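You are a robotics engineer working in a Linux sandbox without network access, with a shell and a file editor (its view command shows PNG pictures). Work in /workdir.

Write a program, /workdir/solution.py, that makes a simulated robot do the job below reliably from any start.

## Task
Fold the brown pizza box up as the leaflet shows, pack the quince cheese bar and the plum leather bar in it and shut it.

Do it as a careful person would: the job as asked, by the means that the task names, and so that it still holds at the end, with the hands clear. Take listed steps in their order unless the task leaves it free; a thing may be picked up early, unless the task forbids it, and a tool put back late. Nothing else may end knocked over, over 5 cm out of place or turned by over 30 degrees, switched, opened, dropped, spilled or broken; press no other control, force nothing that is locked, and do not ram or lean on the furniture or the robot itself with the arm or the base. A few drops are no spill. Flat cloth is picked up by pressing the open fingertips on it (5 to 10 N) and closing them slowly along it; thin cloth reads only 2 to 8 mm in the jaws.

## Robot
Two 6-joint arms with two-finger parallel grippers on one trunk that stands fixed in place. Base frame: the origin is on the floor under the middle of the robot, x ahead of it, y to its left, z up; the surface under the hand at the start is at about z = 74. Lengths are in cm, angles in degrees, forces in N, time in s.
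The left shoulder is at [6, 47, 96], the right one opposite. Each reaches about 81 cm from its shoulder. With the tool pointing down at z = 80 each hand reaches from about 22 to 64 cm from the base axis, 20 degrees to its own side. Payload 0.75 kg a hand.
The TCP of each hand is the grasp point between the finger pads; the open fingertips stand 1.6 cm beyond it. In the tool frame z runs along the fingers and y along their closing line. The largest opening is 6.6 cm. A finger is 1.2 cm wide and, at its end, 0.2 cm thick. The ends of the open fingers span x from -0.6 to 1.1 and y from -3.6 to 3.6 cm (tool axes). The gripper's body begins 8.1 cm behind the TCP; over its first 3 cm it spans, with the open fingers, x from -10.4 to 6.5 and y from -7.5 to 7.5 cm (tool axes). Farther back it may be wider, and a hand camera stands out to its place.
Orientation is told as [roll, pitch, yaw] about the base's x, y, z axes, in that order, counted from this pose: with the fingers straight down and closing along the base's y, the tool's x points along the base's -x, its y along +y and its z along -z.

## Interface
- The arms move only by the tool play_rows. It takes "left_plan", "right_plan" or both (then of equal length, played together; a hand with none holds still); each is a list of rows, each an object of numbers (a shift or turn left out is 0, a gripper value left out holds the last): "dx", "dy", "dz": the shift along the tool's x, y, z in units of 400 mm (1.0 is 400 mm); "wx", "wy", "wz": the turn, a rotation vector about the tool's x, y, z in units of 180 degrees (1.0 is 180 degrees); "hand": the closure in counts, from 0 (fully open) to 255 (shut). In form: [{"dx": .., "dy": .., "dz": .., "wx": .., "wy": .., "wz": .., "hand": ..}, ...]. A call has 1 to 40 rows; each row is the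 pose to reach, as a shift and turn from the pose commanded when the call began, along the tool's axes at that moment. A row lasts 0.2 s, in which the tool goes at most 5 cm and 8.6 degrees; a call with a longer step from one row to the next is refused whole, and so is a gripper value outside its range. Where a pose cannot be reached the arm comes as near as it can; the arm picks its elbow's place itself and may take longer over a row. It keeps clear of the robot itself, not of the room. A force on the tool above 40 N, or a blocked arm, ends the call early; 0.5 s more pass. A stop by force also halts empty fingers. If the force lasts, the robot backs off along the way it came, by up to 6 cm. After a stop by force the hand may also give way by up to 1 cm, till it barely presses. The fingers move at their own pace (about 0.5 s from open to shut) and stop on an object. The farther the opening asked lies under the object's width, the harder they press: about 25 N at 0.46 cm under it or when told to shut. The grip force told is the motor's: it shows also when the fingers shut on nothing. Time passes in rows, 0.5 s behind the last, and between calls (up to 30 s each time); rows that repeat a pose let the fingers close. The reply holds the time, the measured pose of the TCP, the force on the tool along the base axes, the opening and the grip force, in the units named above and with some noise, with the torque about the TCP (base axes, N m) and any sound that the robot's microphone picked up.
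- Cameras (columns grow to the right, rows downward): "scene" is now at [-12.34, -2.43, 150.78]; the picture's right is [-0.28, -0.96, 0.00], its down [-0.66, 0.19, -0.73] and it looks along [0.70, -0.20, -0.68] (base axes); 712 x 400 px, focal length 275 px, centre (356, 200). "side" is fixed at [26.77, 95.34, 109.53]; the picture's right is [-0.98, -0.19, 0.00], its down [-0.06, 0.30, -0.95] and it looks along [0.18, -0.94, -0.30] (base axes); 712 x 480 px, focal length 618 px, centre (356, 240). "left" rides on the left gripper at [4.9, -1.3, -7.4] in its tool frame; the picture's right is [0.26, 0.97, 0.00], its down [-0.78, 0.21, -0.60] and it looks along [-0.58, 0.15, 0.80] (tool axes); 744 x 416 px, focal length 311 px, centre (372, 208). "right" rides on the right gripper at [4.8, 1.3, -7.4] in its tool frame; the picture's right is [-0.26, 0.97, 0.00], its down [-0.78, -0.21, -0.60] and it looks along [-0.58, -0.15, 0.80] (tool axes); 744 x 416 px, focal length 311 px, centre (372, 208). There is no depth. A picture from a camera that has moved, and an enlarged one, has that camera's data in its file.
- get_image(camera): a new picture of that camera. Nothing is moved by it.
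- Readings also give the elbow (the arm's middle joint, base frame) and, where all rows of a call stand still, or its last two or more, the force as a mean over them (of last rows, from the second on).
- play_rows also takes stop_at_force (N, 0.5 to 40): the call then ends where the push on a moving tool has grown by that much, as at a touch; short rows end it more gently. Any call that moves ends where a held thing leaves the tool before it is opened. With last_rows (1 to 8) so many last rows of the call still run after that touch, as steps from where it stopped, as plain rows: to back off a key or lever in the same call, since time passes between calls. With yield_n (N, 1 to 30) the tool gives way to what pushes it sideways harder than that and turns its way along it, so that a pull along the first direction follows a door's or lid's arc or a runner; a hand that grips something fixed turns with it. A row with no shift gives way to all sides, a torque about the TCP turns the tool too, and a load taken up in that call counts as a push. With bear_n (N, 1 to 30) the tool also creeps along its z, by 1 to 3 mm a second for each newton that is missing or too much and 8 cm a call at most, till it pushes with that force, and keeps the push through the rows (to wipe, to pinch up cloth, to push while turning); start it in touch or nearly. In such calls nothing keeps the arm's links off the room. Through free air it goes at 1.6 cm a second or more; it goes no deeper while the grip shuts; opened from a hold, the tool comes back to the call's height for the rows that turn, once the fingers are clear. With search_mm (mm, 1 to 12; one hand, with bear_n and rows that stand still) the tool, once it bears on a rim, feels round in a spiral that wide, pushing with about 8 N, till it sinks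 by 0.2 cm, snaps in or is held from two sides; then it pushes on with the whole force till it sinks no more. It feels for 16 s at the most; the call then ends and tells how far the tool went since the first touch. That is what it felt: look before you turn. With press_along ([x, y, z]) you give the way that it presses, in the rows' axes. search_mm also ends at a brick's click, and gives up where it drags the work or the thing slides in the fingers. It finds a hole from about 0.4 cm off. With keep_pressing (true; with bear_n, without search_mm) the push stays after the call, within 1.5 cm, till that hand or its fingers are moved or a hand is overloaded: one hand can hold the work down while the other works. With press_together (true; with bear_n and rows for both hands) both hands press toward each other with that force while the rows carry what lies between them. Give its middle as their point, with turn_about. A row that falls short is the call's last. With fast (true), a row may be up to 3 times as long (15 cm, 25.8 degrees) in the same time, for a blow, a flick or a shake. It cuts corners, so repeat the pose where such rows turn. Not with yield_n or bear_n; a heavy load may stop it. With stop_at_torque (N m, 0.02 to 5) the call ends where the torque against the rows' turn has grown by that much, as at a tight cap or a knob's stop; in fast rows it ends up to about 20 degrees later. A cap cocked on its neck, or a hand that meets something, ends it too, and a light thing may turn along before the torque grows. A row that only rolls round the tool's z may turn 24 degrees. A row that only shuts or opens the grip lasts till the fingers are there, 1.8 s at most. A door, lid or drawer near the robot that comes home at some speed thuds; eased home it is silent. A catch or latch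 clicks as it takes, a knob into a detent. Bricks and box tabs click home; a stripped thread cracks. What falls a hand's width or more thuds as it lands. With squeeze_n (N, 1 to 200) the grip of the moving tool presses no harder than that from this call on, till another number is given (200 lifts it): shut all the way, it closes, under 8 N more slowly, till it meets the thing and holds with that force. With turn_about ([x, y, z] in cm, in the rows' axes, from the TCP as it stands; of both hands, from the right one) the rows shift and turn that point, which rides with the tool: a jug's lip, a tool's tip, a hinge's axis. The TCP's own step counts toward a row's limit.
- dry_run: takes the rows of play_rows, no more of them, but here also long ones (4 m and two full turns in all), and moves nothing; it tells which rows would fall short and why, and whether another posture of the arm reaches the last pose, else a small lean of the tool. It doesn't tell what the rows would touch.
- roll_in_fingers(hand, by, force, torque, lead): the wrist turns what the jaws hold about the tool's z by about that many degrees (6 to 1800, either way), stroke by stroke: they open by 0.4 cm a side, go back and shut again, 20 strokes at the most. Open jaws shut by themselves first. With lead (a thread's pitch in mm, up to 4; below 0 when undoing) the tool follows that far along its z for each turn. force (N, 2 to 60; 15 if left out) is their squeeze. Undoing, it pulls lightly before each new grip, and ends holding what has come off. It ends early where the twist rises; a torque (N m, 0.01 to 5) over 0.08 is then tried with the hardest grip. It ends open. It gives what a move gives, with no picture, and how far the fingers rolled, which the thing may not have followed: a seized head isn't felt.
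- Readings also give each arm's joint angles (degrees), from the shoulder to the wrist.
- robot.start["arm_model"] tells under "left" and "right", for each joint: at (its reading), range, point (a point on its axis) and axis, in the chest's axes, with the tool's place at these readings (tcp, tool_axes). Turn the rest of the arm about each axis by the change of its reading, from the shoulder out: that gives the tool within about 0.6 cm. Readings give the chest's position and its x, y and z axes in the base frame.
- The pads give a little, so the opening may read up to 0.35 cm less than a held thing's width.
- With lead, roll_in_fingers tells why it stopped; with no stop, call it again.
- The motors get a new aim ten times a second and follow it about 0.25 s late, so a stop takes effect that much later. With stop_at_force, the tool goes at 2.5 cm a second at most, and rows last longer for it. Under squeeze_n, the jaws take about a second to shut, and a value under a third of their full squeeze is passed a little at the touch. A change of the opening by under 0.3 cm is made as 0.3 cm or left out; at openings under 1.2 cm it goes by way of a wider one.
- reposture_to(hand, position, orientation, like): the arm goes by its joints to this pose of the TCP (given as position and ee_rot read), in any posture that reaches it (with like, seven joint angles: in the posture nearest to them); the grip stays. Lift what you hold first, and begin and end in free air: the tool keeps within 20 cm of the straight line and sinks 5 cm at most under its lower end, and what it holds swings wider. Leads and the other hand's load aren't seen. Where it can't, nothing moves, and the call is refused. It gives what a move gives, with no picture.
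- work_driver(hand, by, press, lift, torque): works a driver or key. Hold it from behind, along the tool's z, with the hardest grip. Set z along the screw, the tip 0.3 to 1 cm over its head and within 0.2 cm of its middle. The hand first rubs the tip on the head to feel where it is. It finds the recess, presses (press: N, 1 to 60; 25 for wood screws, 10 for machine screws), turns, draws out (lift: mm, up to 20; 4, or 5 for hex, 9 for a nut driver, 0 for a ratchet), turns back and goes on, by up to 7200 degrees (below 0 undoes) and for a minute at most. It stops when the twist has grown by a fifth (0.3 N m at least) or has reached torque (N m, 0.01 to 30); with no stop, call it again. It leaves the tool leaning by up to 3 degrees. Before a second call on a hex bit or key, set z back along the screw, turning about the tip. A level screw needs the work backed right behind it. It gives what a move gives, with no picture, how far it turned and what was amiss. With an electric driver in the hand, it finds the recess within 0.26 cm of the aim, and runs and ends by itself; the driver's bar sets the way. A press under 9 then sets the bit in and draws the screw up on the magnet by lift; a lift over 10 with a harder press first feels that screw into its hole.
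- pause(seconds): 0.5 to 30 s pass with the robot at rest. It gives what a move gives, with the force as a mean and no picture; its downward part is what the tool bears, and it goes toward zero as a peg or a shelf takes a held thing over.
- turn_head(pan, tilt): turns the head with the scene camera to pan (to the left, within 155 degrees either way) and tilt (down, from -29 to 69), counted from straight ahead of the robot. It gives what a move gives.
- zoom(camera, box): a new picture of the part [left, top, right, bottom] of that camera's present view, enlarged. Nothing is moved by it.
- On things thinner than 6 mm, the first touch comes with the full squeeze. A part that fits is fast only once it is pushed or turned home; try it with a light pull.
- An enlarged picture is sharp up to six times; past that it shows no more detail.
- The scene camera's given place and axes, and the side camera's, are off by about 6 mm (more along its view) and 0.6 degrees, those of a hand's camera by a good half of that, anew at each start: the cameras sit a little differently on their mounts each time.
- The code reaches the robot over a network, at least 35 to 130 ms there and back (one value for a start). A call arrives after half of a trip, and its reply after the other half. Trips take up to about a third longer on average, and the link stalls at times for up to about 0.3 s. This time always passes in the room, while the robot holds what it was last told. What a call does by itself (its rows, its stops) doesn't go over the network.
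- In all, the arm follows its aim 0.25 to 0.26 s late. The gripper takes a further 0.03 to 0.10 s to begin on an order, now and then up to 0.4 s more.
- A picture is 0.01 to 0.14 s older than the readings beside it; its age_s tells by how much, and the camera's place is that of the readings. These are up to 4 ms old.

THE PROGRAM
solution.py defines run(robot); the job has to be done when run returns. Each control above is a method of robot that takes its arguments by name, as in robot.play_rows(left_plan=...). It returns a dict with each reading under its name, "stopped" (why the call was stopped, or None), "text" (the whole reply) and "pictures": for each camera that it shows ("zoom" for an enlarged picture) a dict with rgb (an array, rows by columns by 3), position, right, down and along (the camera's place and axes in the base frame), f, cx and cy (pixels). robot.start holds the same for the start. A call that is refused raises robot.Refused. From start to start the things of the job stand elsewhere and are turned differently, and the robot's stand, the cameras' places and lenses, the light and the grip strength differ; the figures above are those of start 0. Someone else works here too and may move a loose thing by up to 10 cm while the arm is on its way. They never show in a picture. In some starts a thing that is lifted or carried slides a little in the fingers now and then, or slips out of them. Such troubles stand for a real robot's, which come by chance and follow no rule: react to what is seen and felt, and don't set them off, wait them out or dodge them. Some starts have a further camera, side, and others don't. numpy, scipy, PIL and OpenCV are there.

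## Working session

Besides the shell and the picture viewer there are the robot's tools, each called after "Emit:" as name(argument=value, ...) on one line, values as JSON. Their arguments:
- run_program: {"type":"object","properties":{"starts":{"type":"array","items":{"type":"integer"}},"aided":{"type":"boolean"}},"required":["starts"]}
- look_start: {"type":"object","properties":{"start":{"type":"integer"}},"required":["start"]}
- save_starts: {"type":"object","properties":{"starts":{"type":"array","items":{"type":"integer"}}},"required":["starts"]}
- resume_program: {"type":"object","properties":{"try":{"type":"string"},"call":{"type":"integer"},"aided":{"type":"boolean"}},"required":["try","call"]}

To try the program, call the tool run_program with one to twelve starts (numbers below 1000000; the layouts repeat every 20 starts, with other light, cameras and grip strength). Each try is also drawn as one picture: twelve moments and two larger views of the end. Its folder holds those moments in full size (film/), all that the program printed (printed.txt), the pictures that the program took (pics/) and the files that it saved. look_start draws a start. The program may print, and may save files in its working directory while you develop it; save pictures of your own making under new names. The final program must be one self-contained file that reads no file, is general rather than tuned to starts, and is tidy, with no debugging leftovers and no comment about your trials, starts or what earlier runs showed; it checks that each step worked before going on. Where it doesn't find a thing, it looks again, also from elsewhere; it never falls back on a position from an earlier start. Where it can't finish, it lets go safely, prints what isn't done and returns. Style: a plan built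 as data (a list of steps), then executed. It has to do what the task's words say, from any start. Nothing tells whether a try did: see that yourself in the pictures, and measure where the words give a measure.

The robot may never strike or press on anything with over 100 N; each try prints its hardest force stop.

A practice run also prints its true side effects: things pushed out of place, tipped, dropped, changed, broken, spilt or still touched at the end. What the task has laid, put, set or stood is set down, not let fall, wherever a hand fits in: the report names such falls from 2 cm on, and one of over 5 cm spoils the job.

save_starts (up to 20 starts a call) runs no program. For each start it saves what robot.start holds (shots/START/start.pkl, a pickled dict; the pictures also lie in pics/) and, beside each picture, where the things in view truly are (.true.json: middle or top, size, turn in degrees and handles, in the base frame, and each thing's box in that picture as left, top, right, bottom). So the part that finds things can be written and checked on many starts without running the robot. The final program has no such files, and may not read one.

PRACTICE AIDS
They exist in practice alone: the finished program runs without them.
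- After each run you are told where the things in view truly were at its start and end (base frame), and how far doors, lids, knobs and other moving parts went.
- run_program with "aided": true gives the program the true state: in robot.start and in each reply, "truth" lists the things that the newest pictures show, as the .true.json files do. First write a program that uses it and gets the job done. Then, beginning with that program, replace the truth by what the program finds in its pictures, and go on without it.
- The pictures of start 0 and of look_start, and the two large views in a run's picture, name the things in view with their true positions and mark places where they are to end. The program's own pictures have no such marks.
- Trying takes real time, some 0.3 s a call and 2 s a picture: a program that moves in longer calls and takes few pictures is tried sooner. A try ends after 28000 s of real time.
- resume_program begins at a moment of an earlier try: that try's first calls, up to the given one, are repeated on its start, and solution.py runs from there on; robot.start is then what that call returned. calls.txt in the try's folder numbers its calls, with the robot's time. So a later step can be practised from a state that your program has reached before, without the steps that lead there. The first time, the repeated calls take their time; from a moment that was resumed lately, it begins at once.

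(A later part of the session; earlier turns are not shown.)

```bash
cd /workdir && ls runs | tail -20 && wc -l dev/*.py
```

```text
069_start10
070_start0
070_start10
070_start12
070_start15
070_start18
070_start3
070_start5
070_start7
071_start0
072_start15
073_start15
074_start1
074_start10
074_start15
074_start17
074_start2
074_start3
074_start4
074_start5
    10 dev/aid.py
    17 dev/an1.py
    26 dev/an2.py
    39 dev/an3.py
    56 dev/an4.py
    15 dev/an5.py
     7 dev/an6.py
    21 dev/an7.py
    16 dev/an8.py
   612 dev/core.py
    94 dev/dbg.py
    10 dev/draw.py
    23 dev/e1.py
    12 dev/e2.py
    16 dev/e3.py
    27 dev/e4.py
    20 dev/e5.py
     8 dev/ed.py
    15 dev/ev.py
    54 dev/feas.py
    35 dev/guard.py
    15 dev/guard2.py
   923 dev/job.py
    24 dev/kin.py
    18 dev/lay.py
    17 dev/ld.py
   124 dev/lib0.py
    96 dev/mock.py
    13 dev/mont.py
     0 dev/plain.py
    21 dev/rect.py
   195 dev/see.py
    17 dev/t_bar.py
    18 dev/t_grasp.py
     8 dev/t_hand.py
    17 dev/t_look.py
    15 dev/t_ov.py
    12 dev/t_seat.py
    27 dev/t_st.py
    43 dev/vis0.py
    20 dev/x1.py
    17 dev/x2.py
    28 dev/x3.py
    19 dev/x4.py
    28 dev/x5.py
    25 dev/x6.py
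    12 dev/x7.py
    20 dev/y1.py
     8 dev/y2.py
     8 dev/y3.py
  2921 total
```

```bash
cd /workdir && cat dev/core.py
```

```text
import re
from collections import Counter, namedtuple
from contextlib import suppress
from itertools import product

import cv2
import numpy as np
from scipy.optimize import least_squares
from scipy.spatial.transform import Rotation

# ---------------------------------------------------------------- geometry
X, Y, Z = np.eye(3)
TABLE = 74.0
CARD = 0.3
DOWN = np.diag([-1.0, 1.0, -1.0])
TIP = np.array([0.4, 0.0, 1.6])
HALF_OPEN = 3.27


class Failed(Exception):
    """A step that could not be done."""


def vec(*a):
    return np.array(a, float)


def unit(a):
    return a / np.linalg.norm(a)


def turn(rotvec):
    return Rotation.from_rotvec(np.radians(rotvec)).as_matrix()


def rot(axis, degrees):
    return turn(np.asarray(axis, float) * degrees)


def rotvec(matrix):
    return np.degrees(Rotation.from_matrix(matrix).as_rotvec())


def wrap(degrees):
    return (degrees + 180.0) % 360.0 - 180.0


def sind(degrees):
    return np.sin(np.radians(degrees))


def cosd(degrees):
    return np.cos(np.radians(degrees))


def lean(azimuth, tilt, roll=0.0):
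    """Tool axes with the fingers tilted toward an azimuth; at roll 0 they close across the tilt."""
    return rot(Z, azimuth) @ rot(Y, -tilt) @ rot(Z, roll) @ DOWN


# ---------------------------------------------------------------- one arm
UPPER, FORE, HAND = np.hypot(30, 6), 30.0, 20.0
ELBOW_SET = np.degrees(np.arctan2(6, 30))
LOW = vec(-175, -104, 2, -175, -105, -175)
HIGH = vec(175, 70, 178, 175, 126, 175)
FLANGE = np.array([[0, 0, 1.0], [0, 1, 0], [-1, 0, 0]])
DROOP = vec(0, 0.155, 0.10, 0.4, 0.4, 0)
RUB_LOAD = vec(0, 0.095, 0.095, 0, 0, 0)
RUB_IDLE = vec(0.12, 0, 0, 0.15, 0.15, 0.15)
STIFFNESS = vec(0.75, 4.6, 4.0, 0.18, 0.65, 0.18)
FREE = np.zeros(6)


class Arm:
    """Kinematics of one arm, with what was measured of its joint errors and friction."""

    def __init__(self, name):
        self.name = name
        self.side = 1.0 if name == "right" else -1.0
        self.shoulder = vec(6, -47 * self.side, 96)
        self.offset, self.flex = np.zeros(6), np.zeros(6)
        self.way, self.trim = np.zeros(6), np.zeros(6)
        self.aim, self.push, self.drive, self.sent = None, FREE, None, None
        self.mount, self.camera, self.lost = None, None, False

    def links(self, q):
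        axes = rot(Z, self.side * q[0])
        elbow = self.shoulder + axes @ rot(Y, q[1] + ELBOW_SET) @ Z * UPPER
        axes = axes @ rot(Y, q[1] + q[2] - 90)
        wrist = elbow + axes @ X * FORE
        axes = axes @ rot(X, self.side * q[3]) @ rot(Y, q[4]) @ rot(X, self.side * q[5])
        return elbow, wrist, wrist + axes @ X * HAND, axes @ FLANGE

    def forward(self, q):
        return self.links(q)[2:]

    def inverse(self, tcp, axes, near=None):
        d = tcp - axes[:, 2] * HAND - self.shoulder
        far = np.linalg.norm(d)
        if far > UPPER + FORE - 0.05:
            return None
        azimuth = np.degrees(np.arctan2(d[1], d[0]))
        rise = np.degrees(np.arcsin(d[2] / far))
        a = np.degrees(np.arccos((UPPER ** 2 + far ** 2 - FORE ** 2) / (2 * UPPER * far)))
        c = np.degrees(np.arccos((FORE ** 2 + far ** 2 - UPPER ** 2) / (2 * FORE * far)))
        lift, pitch = 90 - rise - a - ELBOW_SET, c - rise
        wrist = (rot(Z, azimuth) @ rot(Y, pitch)).T @ axes @ FLANGE.T
        r, b, t = Rotation.from_matrix(wrist).as_euler("XYX", degrees=True)
        s = self.side
        both = [vec(s * azimuth, lift, pitch + 90 - lift, s * r, b, s * t),
                vec(s * azimuth, lift, pitch + 90 - lift, wrap(s * r + 180), -b, wrap(s * t + 180))]
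        return both[0] if near is None else min(both, key=lambda q: np.abs(q - near).sum())

    def load(self, q):
        """Gravity torque on each joint, in N m."""
        elbow, wrist, _, axes = self.links(q)
        out = vec(cosd(self.side * q[0]), sind(self.side * q[0]), 0)
        hand = wrist + axes[:, 2] * 7 - axes[:, 0] * 0.7
        masses = [(self.shoulder * 0.3 + elbow * 0.7, 0.8), ((elbow + wrist) / 2, 0.75), (hand, 0.95)]
        twist = np.cross(hand - wrist, -Z) * 0.95
        along = unit(wrist - elbow)
        return 0.0981 * vec(0, sum(m * (c - self.shoulder) @ out for c, m in masses),
                            sum(m * (c - elbow) @ out for c, m in masses[1:]), self.side * twist @ along,
                            twist @ rot(along, self.side * q[3]) @ np.cross(Z, out), 0)

    def true_joints(self, motors):
        return motors + self.offset + self.flex * self.load(motors)

    def motors_for(self, joints):
        return joints - self.offset - self.flex * self.load(joints - self.offset)

    def tip_of(self, motors):
        tcp, axes = self.forward(self.true_joints(motors))
        return tcp + axes @ TIP, axes

    def motors_at(self, tip, axes, near=None):
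        q = self.inverse(tip - axes @ TIP, axes, near)
        if q is None or margin(self.motors_for(q)) < 1:
            raise Failed(f"the {self.name} hand does not reach {np.round(tip, 1)}")
        return self.motors_for(q)

    def view(self, motors):
        return mounted(self.camera, *self.forward(self.true_joints(motors)))

    def give(self, q, push):
        """How far the soft joints must be sent beyond their place for the tip to bear a force and a torque."""
        if not push.any():
            return FREE
        tip, axes = self.tip_of(q)
        moved = [self.tip_of(q + e) for e in np.eye(6) * 0.1]
        work = [push[:3] @ (t - tip) / 100 + push[3:] @ np.radians(rotvec(a @ axes.T)) for t, a in moved]
        return np.array(work) / np.radians(0.1) / STIFFNESS

    def order(self, motors, push):
        """The pose to command so that the motors, against weight and friction, come to these angles."""
        drive = motors + self.give(motors, push)
        self.way = np.where(np.abs(drive - self.drive) > 0.02, np.sign(drive - self.drive), self.way)
        self.aim, self.push, self.drive = motors, push, drive
        load = self.load(motors)
        return self.forward(drive + self.trim - DROOP * load + self.way * (RUB_LOAD * np.abs(load) + RUB_IDLE))

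    def restart(self, sent, motors):
        self.sent, self.aim, self.drive, self.push, self.trim = sent, motors, motors, FREE, np.zeros(6)


def margin(q):
    return -99.0 if q is None else min((q - LOW).min(), (HIGH - q).min())


# ---------------------------------------------------------------- both arms
def plan_rows(start, poses):
    """Poses (tcp, axes, closure) as the rows that the robot takes."""
    tcp0, axes0 = start
    rows = []
    for tcp, axes, closure in poses:
        row = dict(zip(("dx", "dy", "dz", "wx", "wy", "wz"), np.r_[axes0.T @ (tcp - tcp0) / 40, rotvec(axes0.T @ axes) / 180].tolist()))
        rows.append(row if closure is None else dict(row, hand=float(closure)))
    return rows


def in_steps(starts, orders):
    """The same poses for each hand, with more between them wherever a step is too long for a row."""
    out, last = {name: [] for name in orders}, dict(starts)
    for poses in zip(*orders.values()):
        steps = {name: (tcp - last[name][0], rotvec(last[name][1].T @ axes), grip) for name, (tcp, axes, grip) in zip(orders, poses)}
        n = int(max(max(np.linalg.norm(shift) / 4.8, np.linalg.norm(swing) / 8.3) for shift, swing, _ in steps.values())) + 1
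        for name, (shift, swing, grip) in steps.items():
            out[name] += [(last[name][0] + shift * t, last[name][1] @ turn(swing * t), grip) for t in np.arange(1, n + 1) / n]
            last[name] = out[name][-1]
    return out


class Hands:
    """Moves the fingertips through true poses: a way is a list of (tip, axes, closure), with a push if they bear on something."""

    def __init__(self, robot):
        self.robot, self.reply, self.clicks = robot, robot.start, 0
        self.arms = {name: Arm(name) for name in ("left", "right")}
        for name, arm in self.arms.items():
            self.resume(name)
            view, (tcp, axes) = robot.start["pictures"][name], self.read(name)
            arm.mount = arm.camera = placed(view, axes.T @ (view["position"] - tcp), axes.T @ axes_of(view))

    def call(self, control, **arguments):
        reply = getattr(self.robot, control)(**arguments)
        if "left_position" in reply:
            self.reply = reply
        self.clicks += reply["text"].count("click")
        return reply

    def read(self, name):
        axes = Rotation.from_euler("xyz", self.reply[name + "_ee_rot"], degrees=True).as_matrix() @ DOWN
        return vec(*self.reply[name + "_position"]), axes

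    def opening(self, name):
        return self.reply[name + "_opening"]

    def motors(self, name):
        told = np.delete(self.reply[name + "_joint angles"], 2)
        q = self.arms[name].inverse(*self.read(name), told)
        return told if q is None or np.abs(q - told).max() > 3 else q

    def tip(self, name):
        return self.arms[name].tip_of(self.motors(name))

    def goal(self, name):
        return self.arms[name].tip_of(self.arms[name].aim)

    def resume(self, name):
        self.arms[name].restart(self.read(name), self.motors(name))
        self.arms[name].lost = True

    def command(self, name, tcp, axes, like):
        """Commands a pose outright, whatever a stop has made of the last command."""
        angles = Rotation.from_matrix(axes @ DOWN.T).as_euler("xyz", degrees=True)
        reply = self.call("reposture_to", hand=name, position=tcp.tolist(), orientation=angles.tolist(),
                          like=np.insert(like, 2, 0).tolist())
        if reply["stopped"]:
            for other in self.arms:
                self.resume(other)
            raise Failed(reply["stopped"])
        self.arms[name].sent, self.arms[name].lost = (tcp, axes), False

    def bear_again(self, name):
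        """A stop of one hand takes the command from the other, too: this puts it back, with its push."""
        arm = self.arms[name]
        push = arm.push
        self.command(name, *arm.order(arm.aim, FREE), self.motors(name))
        if push.any():
            self.move(name, self.goal(name) + (None, push))

    def reposture(self, name, tip, axes):
        arm = self.arms[name]
        q = arm.motors_at(tip, axes)
        self.command(name, *arm.forward(q), q)
        arm.restart(arm.sent, self.motors(name))

    def straight(self, name, way, pace=3.5, spin=6.0):
        """Motor angles, row by row, for straight moves of the tip."""
        arm, (tip0, axes0), rows = self.arms[name], self.goal(name), []
        q, push0 = arm.aim, arm.push
        for tip, axes, closure, *push in way:
            axes, push = axes0 if axes is None else axes, push[0] if push else FREE
            swing = rotvec(axes0.T @ axes)
            n = int(np.ceil(max(1, np.linalg.norm(tip - tip0) / pace, np.linalg.norm(swing) / spin,
                                np.linalg.norm((push - push0)[:3]) / 4) - 1e-6))
            for t in np.arange(1, n + 1) / n:
                q = arm.motors_at(tip0 + (tip - tip0) * t, axes0 @ turn(swing * t), q)
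                rows.append((q, closure, push0 + (push - push0) * t))
            tip0, axes0, push0 = tip, axes, push
        return rows

    def curved(self, name, tip, axes, closure):
        """Motor angles, row by row, for a move by the joints through free air that sinks no lower than its ends."""
        arm, rows = self.arms[name], []
        q0, q1, floor = arm.aim, arm.motors_at(tip, axes), min(tip[2], self.goal(name)[0][2])
        arm.trim = np.zeros(6)
        poses = [arm.forward(q0 + (q1 - q0) * t) for t in np.linspace(0, 1, 9)]
        n = int(np.ceil(8 * max(max(np.linalg.norm(b[0] - a[0]) / 3.4, np.linalg.norm(rotvec(a[1].T @ b[1])) / 6.5)
                                for a, b in zip(poses, poses[1:])) + 1e-6))
        for t in np.arange(1, n + 1) / n:
            q = q0 + (q1 - q0) * t
            tcp, turned = arm.forward(q)
            raised = arm.inverse(tcp + Z * max(0.0, floor - arm.tip_of(q)[0][2]), turned, q)
            rows.append((raised if margin(raised) > 1 else q, closure, FREE))
        return rows

    def play(self, rows, jolts=0, **options):
        """Plays rows of motor angles for one hand or both; goes on where card slips from the jaws, and after so many stops by force."""
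        n = max(len(r) for r in rows.values())
        orders = {name: [self.arms[name].order(q, push) + (closure,) for q, closure, push in r + r[-1:] * (n - len(r))]
                  for name, r in rows.items()}
        while orders[next(iter(rows))]:
            orders = in_steps({name: self.arms[name].sent for name in rows}, orders)
            plans = {name + "_plan": plan_rows(self.arms[name].sent, orders[name][:40]) for name in rows}
            reply = self.call("play_rows", **plans, **options)
            slipped = re.search(r"row (\d+).*(left the tool" + "|passed its limit" * (jolts > 0) + ")", reply["stopped"] or "")
            jolts -= "passed its limit" in (reply["stopped"] or "")
            if reply["stopped"]:
                for name in self.arms.keys() - rows.keys():
                    self.bear_again(name)
            if not slipped and (reply["stopped"] or "short by" in reply["text"]):
                for name in rows:
                    self.resume(name)
                raise Failed(reply["stopped"] or "a hand fell short of its place")
            for name in rows:
                done = int(slipped[1]) if slipped else 40
                self.arms[name].sent = orders[name][:done][-1][:2]
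                if slipped:
                    self.command(name, *self.arms[name].sent, self.motors(name))
                orders[name] = orders[name][done:]

    def move(self, name, *way, pace=3.5, spin=6.0, **options):
        self.play({name: self.straight(name, way, pace, spin)}, **options)

    def swing(self, **goals):
        self.play({name: self.curved(name, *goal) for name, goal in goals.items()})

    def settle(self, *names, within=0.08, rounds=4):
        """Nudges the joints of free hands till the readings agree with the aim."""
        for _ in range(rounds):
            rows = {}
            for name in names:
                arm = self.arms[name]
                if np.linalg.norm(self.tip(name)[0] - self.goal(name)[0]) > within:
                    miss = arm.aim - self.motors(name)
                    large = np.abs(miss) > vec(0.04, 0.04, 0.05, 0.15, 0.1, 0.4)
                    arm.trim = arm.trim + np.clip(miss, -1.5, 1.5) * large
                    arm.way = np.where(large, np.sign(miss), arm.way)
                    rows[name] = [(arm.aim, None, arm.push)]
            if not rows:
                return
            self.play(rows)

    def picture(self, camera):
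        view = self.call("get_image", camera=camera)["pictures"][camera]
        return dict(self.arms[camera].view(self.motors(camera)), rgb=view["rgb"]) if camera in self.arms else view


# ---------------------------------------------------------------- cameras
def project(view, points):
    d = np.asarray(points, float) - view["position"]
    depth = np.maximum(d @ view["along"], 1e-3)
    return np.stack([view["cx"] + view["f"] * (d @ view["right"]) / depth,
                     view["cy"] + view["f"] * (d @ view["down"]) / depth], -1)


def axes_of(view):
    return np.stack([view["right"], view["down"], view["along"]], 1)


def placed(view, position, axes):
    return dict(view, position=position, right=axes[:, 0], down=axes[:, 1], along=axes[:, 2])


def mounted(mount, tcp, axes):
    return placed(mount, tcp + axes @ mount["position"], axes @ axes_of(mount))


def shifted(view, x):
    return placed(view, view["position"] + x[:3], turn(x[3:6]) @ axes_of(view))


def sample(image, pixels):
    pixels = np.clip(pixels - 0.5, -1e4, 1e4).astype(np.float32)
    return cv2.remap(image, pixels[..., 0], pixels[..., 1], cv2.INTER_LINEAR)


def in_view(view, points, border=4):
    q = project(view, points)
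    high, wide = view["rgb"].shape[:2]
    return ((points - view["position"]) @ view["along"] > 2) & (q > border).all(-1) & (q < (wide - border, high - border)).all(-1)


def across(view, points, tangents, outward):
    """Where edge points show in a picture, and the outward normals of the edges there."""
    q = project(view, points)
    t = project(view, points + 0.05 * tangents) - q
    n = np.stack([t[:, 1], -t[:, 0]], 1) / (np.linalg.norm(t, axis=1)[:, None] + 1e-9)
    return q, n * np.sign(((project(view, points + 0.05 * outward) - q) * n).sum(1))[:, None]


def warmth(rgb):
    """Red less blue: positive on the card, negative on the table."""
    soft = cv2.GaussianBlur(rgb.astype(np.float32), (0, 0), 0.7)
    return soft[..., 0] - soft[..., 2]


def brightness(rgb):
    return cv2.GaussianBlur(rgb.astype(np.float32).mean(2), (0, 0), 0.7)


def robust_step(residual, x, prior, scale):
    """A few Gauss-Newton steps with outliers weighted down; gives the solution and its information."""
    for _ in range(3):
        r = residual(x)
        jac = np.stack([(residual(x + e * 1e-3) - r) / 1e-3 for e in np.eye(len(x))], 1)
        w = 0.25 / (scale ** 2 + r ** 2)
        info = jac.T @ (jac * w[:, None]) + np.diag(prior ** -2.0)
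        x = x - np.linalg.solve(info, jac.T @ (w * r) + x / prior ** 2)
    return x, info


# ---------------------------------------------------------------- the box
# Its frame: u across it, away from the robot; v from the front wall toward the lid.
SIDES, ENDS = {1: "far ", -1: "near "}, {-1: "front ear", 1: "back ear"}


def mirrored(half):
    return half + [(-u, v) for u, v in half[::-1]]


def panels():
    """Each panel's parent, a point and the direction of its crease, and its outline when it lies flat."""
    table = {"base": (None, (0, 0), X, mirrored([(8.15, -8.65), (8.15, 8.65)])),
             "front wall": ("base", (0, -8.65), -X, mirrored([(8.15, -14.47), (8.15, -8.65)])),
             "wall top": ("front wall", (0, -14.47), -X, mirrored([(7.85, -15.14), (7.85, -14.47)])),
             "inner wall": ("wall top", (0, -15.14), -X, mirrored([(7.55, -20.7), (7.85, -15.14)])),
             "back wall": ("base", (0, 8.65), X, mirrored([(8.15, 8.65), (8.15, 14.48)])),
             "lid": ("back wall", (0, 14.48), X, mirrored([(7.7, 14.48), (7.7, 30.65)])),
             "lid flap": ("lid", (0, 30.65), X, mirrored([(7.2, 30.65), (6.0, 35.6)]))}
    for s, side in SIDES.items():
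        def flipped(corners, end=1):
            return [(s * u, end * v) for u, v in corners[::s * end]]

        table[side + "side"] = ("base", (s * 8.15, 0), -s * Y, flipped([(8.15, -8.32), (13.93, -8.32), (13.93, 8.32), (8.15, 8.32)]))
        for end, ear in ENDS.items():
            table[side + ear] = (side + "side", (0, end * 8.32), end * X,
                                 flipped([(8.45, 8.32), (13.73, 8.32), (13.73, 12.25), (12.75, 14.26), (8.45, 14.26)], end))
        table[side + "lid wing"] = ("lid", (s * 7.7, 0), -s * Y, flipped(
            [(7.7, 15.1), (8.6, 15.3), (9.7, 15.95), (10.6, 16.95), (11.45, 18.2), (12.6, 20.4), (12.6, 28.1), (7.7, 29.9)]))
        table[side + "tab"] = ("inner wall", (0, 0), X, flipped([(2.9, -21.02), (6.0, -21.02), (6.15, -20.7), (2.75, -20.7)]))
    return {name: (parent, vec(*at, CARD / 2), axis, np.array(corners, float)) for name, (parent, at, axis, corners) in table.items()}


PANELS = panels()


def rims():
    """Points along every panel's edges, on both faces: panel, place, direction and outward normal."""
    rows = []
    for k, (_, _, _, corners) in enumerate(PANELS.values()):
        for a, b in zip(corners, np.roll(corners, -1, 0)):
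            length = np.linalg.norm(b - a)
            t = (b - a) / length
            for s in np.linspace(0.3, length - 0.3, int(length * 2)) if length > 1 else ():
                rows += [(k, *(a + t * s), z, *t, 0, t[1], -t[0], 0) for z in (0.02, CARD - 0.02)]
    rows = np.array(rows)
    return rows[:, 0].astype(int), rows[:, 1:4], rows[:, 4:7], rows[:, 7:]


RIM_PANEL, RIM_POINT, RIM_ALONG, RIM_OUT = rims()


def frame(pose):
    """Origin and axes of the box for a pose (x, y, yaw)."""
    return vec(pose[0], pose[1], TABLE), rot(Z, pose[2])


def placements(pose, angles):
    """For each panel, the shift and turn that take it from the flat blank to where it is."""
    out = {None: frame(pose)}
    for name, (parent, at, axis, _) in PANELS.items():
        origin, axes = out[parent]
        turned = axes @ rot(axis, angles[name]) if angles.get(name) else axes
        out[name] = origin + (axes - turned) @ at, turned
    return np.array([out[name][0] for name in PANELS]), np.array([out[name][1] for name in PANELS])


def rim_points(placement, chosen):
    origins, axes = (part[RIM_PANEL[chosen]] for part in placement)
    return origins + np.einsum("nij,nj->ni", axes, RIM_POINT[chosen])


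def depth_of_card(view, placement, pixels):
    """How far along its view the camera meets the box at these pixels; infinite where it doesn't."""
    rays = np.c_[(pixels - (view["cx"], view["cy"])) / view["f"], np.ones(len(pixels))] @ axes_of(view).T
    depth = np.full(len(pixels), np.inf)
    for origin, axes, (_, _, _, corners) in zip(*placement, PANELS.values()):
        edges = np.roll(corners, -1, 0) - corners
        normals = np.r_[np.c_[edges[:, 1], -edges[:, 0], 0 * edges[:, 0]], [Z, -Z]]
        room = np.r_[(normals[:-2, :2] * corners).sum(1), CARD, 0] - normals @ axes.T @ (view["position"] - origin)
        rate = rays @ axes @ normals.T + 1e-12
        enter, leave = np.where(rate < 0, room / rate, 0).max(1), np.where(rate > 0, room / rate, np.inf).min(1)
        depth = np.where(enter < leave, np.minimum(depth, enter), depth)
    return depth


def silhouette(view, placement):
    """The rim points that border on what lies behind the box, with their pixels and outward normals."""
    points = rim_points(placement, slice(None))
    chosen = np.flatnonzero(in_view(view, points))
    points = points[chosen]
    q = project(view, points)
    t = project(view, points + 0.05 * np.einsum("nij,nj->ni", placement[1][RIM_PANEL[chosen]], RIM_ALONG[chosen])) - q
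    n = np.c_[t[:, 1], -t[:, 0]] / (np.linalg.norm(t, axis=1)[:, None] + 1e-9)
    step = n * (view["f"] / ((points - view["position"]) @ view["along"]))[:, None]
    bare = [np.isinf(depth_of_card(view, placement, q + step * far)) for far in (0.05, 0.5, -0.05, -0.5)]
    sign = (bare[0] & bare[1]) * 1.0 - (bare[2] & bare[3])
    return chosen[sign != 0], q[sign != 0], (n * sign[:, None])[sign != 0]


def fit_outline(view, pose, angles, camera_prior, pose_prior, reaches, loose=()):
    """Fits the camera's error, the box's pose and the angles of loose panels to the card's outline in a picture."""
    warm, x = warmth(view["rgb"]), np.zeros(9 + len(loose))
    prior = np.r_[camera_prior, pose_prior, [8.0] * len(loose)]

    def box(y):
        return placements(pose + y[6:9], dict(angles, **{name: angles.get(name, 0) + a for name, a in zip(loose, y[9:])}))

    for reach in reaches:
        chosen, q, n = silhouette(shifted(view, x), box(x))
        if len(chosen) < 10:
            return x, np.diag(prior ** -2.0), 0
        s = np.arange(-reach - 5, reach + 6)
        line = sample(warm, q[:, None] + n[:, None] * s[None, :, None])
        k = np.arange(5, len(s) - 6)
        edge = (line[:, k] > 0) & (line[:, k + 1] <= 0) & (line[:, k - 5] > 12) & (line[:, k + 5] < -10)
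        d = np.where(edge, s[k] + line[:, k] / np.maximum(line[:, k] - line[:, k + 1], 1e-3), 1e3)
        d = d[np.arange(len(d)), np.abs(d).argmin(1)]
        found = d < 900
        chosen, n, target = chosen[found], n[found], (q + n * d[:, None])[found]

        def residual(y):
            return ((project(shifted(view, y), rim_points(box(y), chosen)) - target) * n).sum(1)

        x, info = robust_step(residual, x, prior, max(reach / 5, 0.6))
    return x, info, int((np.abs(residual(x)) < 1.5).sum())


def search_blank(view):
    """The pose at which the blank's shape best covers what is card-coloured on the table."""
    xs, ys = np.arange(-15.0, 100.0, 0.5), np.arange(-60.0, 85.0, 0.5)
    grid = np.stack(np.meshgrid(xs, ys, [TABLE], indexing="ij"), -1)[:, :, 0]
    card = np.clip(sample(warmth(view["rgb"]), project(view, grid)) / 25, -1, 1)
    best = (-1.0, None)
    for yaw in range(-180, 180, 3):
        inside = np.zeros((161, 161), np.uint8)
        for *_, corners in PANELS.values():
            cv2.fillPoly(inside, [np.round((corners @ rot(Z, yaw)[:2, :2].T)[:, ::-1] * 2 + 80).astype(np.int32)], 1)
        rim = cv2.dilate(inside, np.ones((9, 9), np.uint8)) - inside
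        score = cv2.matchTemplate(card, (inside / inside.sum() - rim / rim.sum()).astype(np.float32), cv2.TM_CCORR) / 2
        i, j = np.unravel_index(score.argmax(), score.shape)
        if score[i, j] > best[0]:
            best = score[i, j], vec(xs[i + 80], ys[j + 80], yaw)
    return best[1], best[0]


# ---------------------------------------------------------------- calibration
def finger_edges():
    """Points on the outline of the open fingers as their own camera sees it, in the tool frame."""
    points, tangents, outward = [], [], []
    for s in (1, -1):
        for d in np.linspace(0.3, 2.7, 12):
            points += [(0.892 + 0.207 * d, s * (HALF_OPEN + 0.17 + 0.418 * d), 1.6 - d),
                       (-0.095 - 0.338 * d, s * (HALF_OPEN + 0.088 * d), 1.6 - d)]
            tangents += [(0.207, s * 0.418, -1), (-0.338, s * 0.088, -1)]
            outward += [(1, 0, 0), (0, -s, 0)]
        for x in np.linspace(0.1, 0.7, 8):
            points.append((x, s * HALF_OPEN, 1.6))
            tangents.append((1, 0, 0))
            outward.append((0, -s, 0))
    return np.array(points), np.array(tangents, float), np.array(outward, float)


def fit_mount(mount, pictures):
    """Fits how a hand's camera sits on its mount to the dark outline of the fingers."""
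    light = np.percentile([brightness(p["rgb"]) for p in pictures], 70, axis=0).astype(np.float32)
    logs, (points, tangents, outward), tries = np.log(light + 15), finger_edges(), []
    q0, n0 = across(mount, points, tangents, outward)
    steps = np.arange(-1.3, 1.31, 0.1)
    shifts = np.stack(np.meshgrid(steps, steps, steps[::3]), -1).reshape(-1, 3) @ axes_of(mount).T
    q = project(mount, points[None] - shifts[:, None])
    contrast = np.clip(sample(logs, q + 3 * n0) - sample(logs, q - 3 * n0), -0.5, 0.5).mean(1)
    x = np.r_[shifts[contrast.argmax()], 0, 0, 0]
    for reach in (7, 5, 3, 3):
        q, n = across(shifted(mount, x), points, tangents, outward)
        s = np.arange(-reach, reach + 0.1, 0.25)[None, :, None]
        rise = sample(light, q[:, None] + n[:, None] * (s + 0.75)) - sample(light, q[:, None] + n[:, None] * (s - 0.75))
        target, clear = q + n * s[0, rise.argmax(1)], rise.max(1) > 8
        x, info = robust_step(lambda y: ((project(shifted(mount, y), points) - target) * n).sum(1) * clear,
                              x, vec(0.4, 0.4, 0.4, 0.35, 0.35, 0.35), 0.5)
    return x, info


def fit_arms(arms, sights, mounts, pose):
    """Fits joint errors, camera mounts and the blank's pose to where the hands' cameras saw themselves."""
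    spread = np.r_[[1.5, 1.5, 1.5, 3, 3, 3], [1e-3, 0.3, 0.3, 1, 1, 1e-3], [0.4] * 6]
    origin0, axes0 = frame(pose)

    def unpack(y):
        for i, arm in enumerate(arms.values()):
            x = y[18 * i:18 * i + 18] * spread
            arm.offset, arm.flex, arm.camera = x[:6], x[6:12], shifted(arm.mount, mounts[arm.name][0] + x[12:])
        return pose + y[36:] * vec(1.2, 1.2, 0.8)

    def misses(y):
        origin, axes = frame(unpack(y))
        out = []
        for name, motors, seen, _ in sights:
            view, back = arms[name].view(motors), axes0 @ axes.T
            out.append(np.r_[origin0 + back @ (view["position"] - origin) - seen["position"], rotvec(back @ axes_of(view) @ axes_of(seen).T)])
        return out

    def residual(y):
        terms = [s[3] @ m for s, m in zip(sights, misses(y))]
        for i, name in enumerate(arms):
            terms += [y[18 * i:18 * i + 12], np.linalg.cholesky(mounts[name][1]).T @ (y[18 * i + 12:18 * i + 18] * 0.4)]
        return np.concatenate(terms + [y[36:]])

    y = least_squares(residual, np.zeros(39), loss="soft_l1", max_nfev=15).x
    return unpack(y), np.array(misses(y))
```

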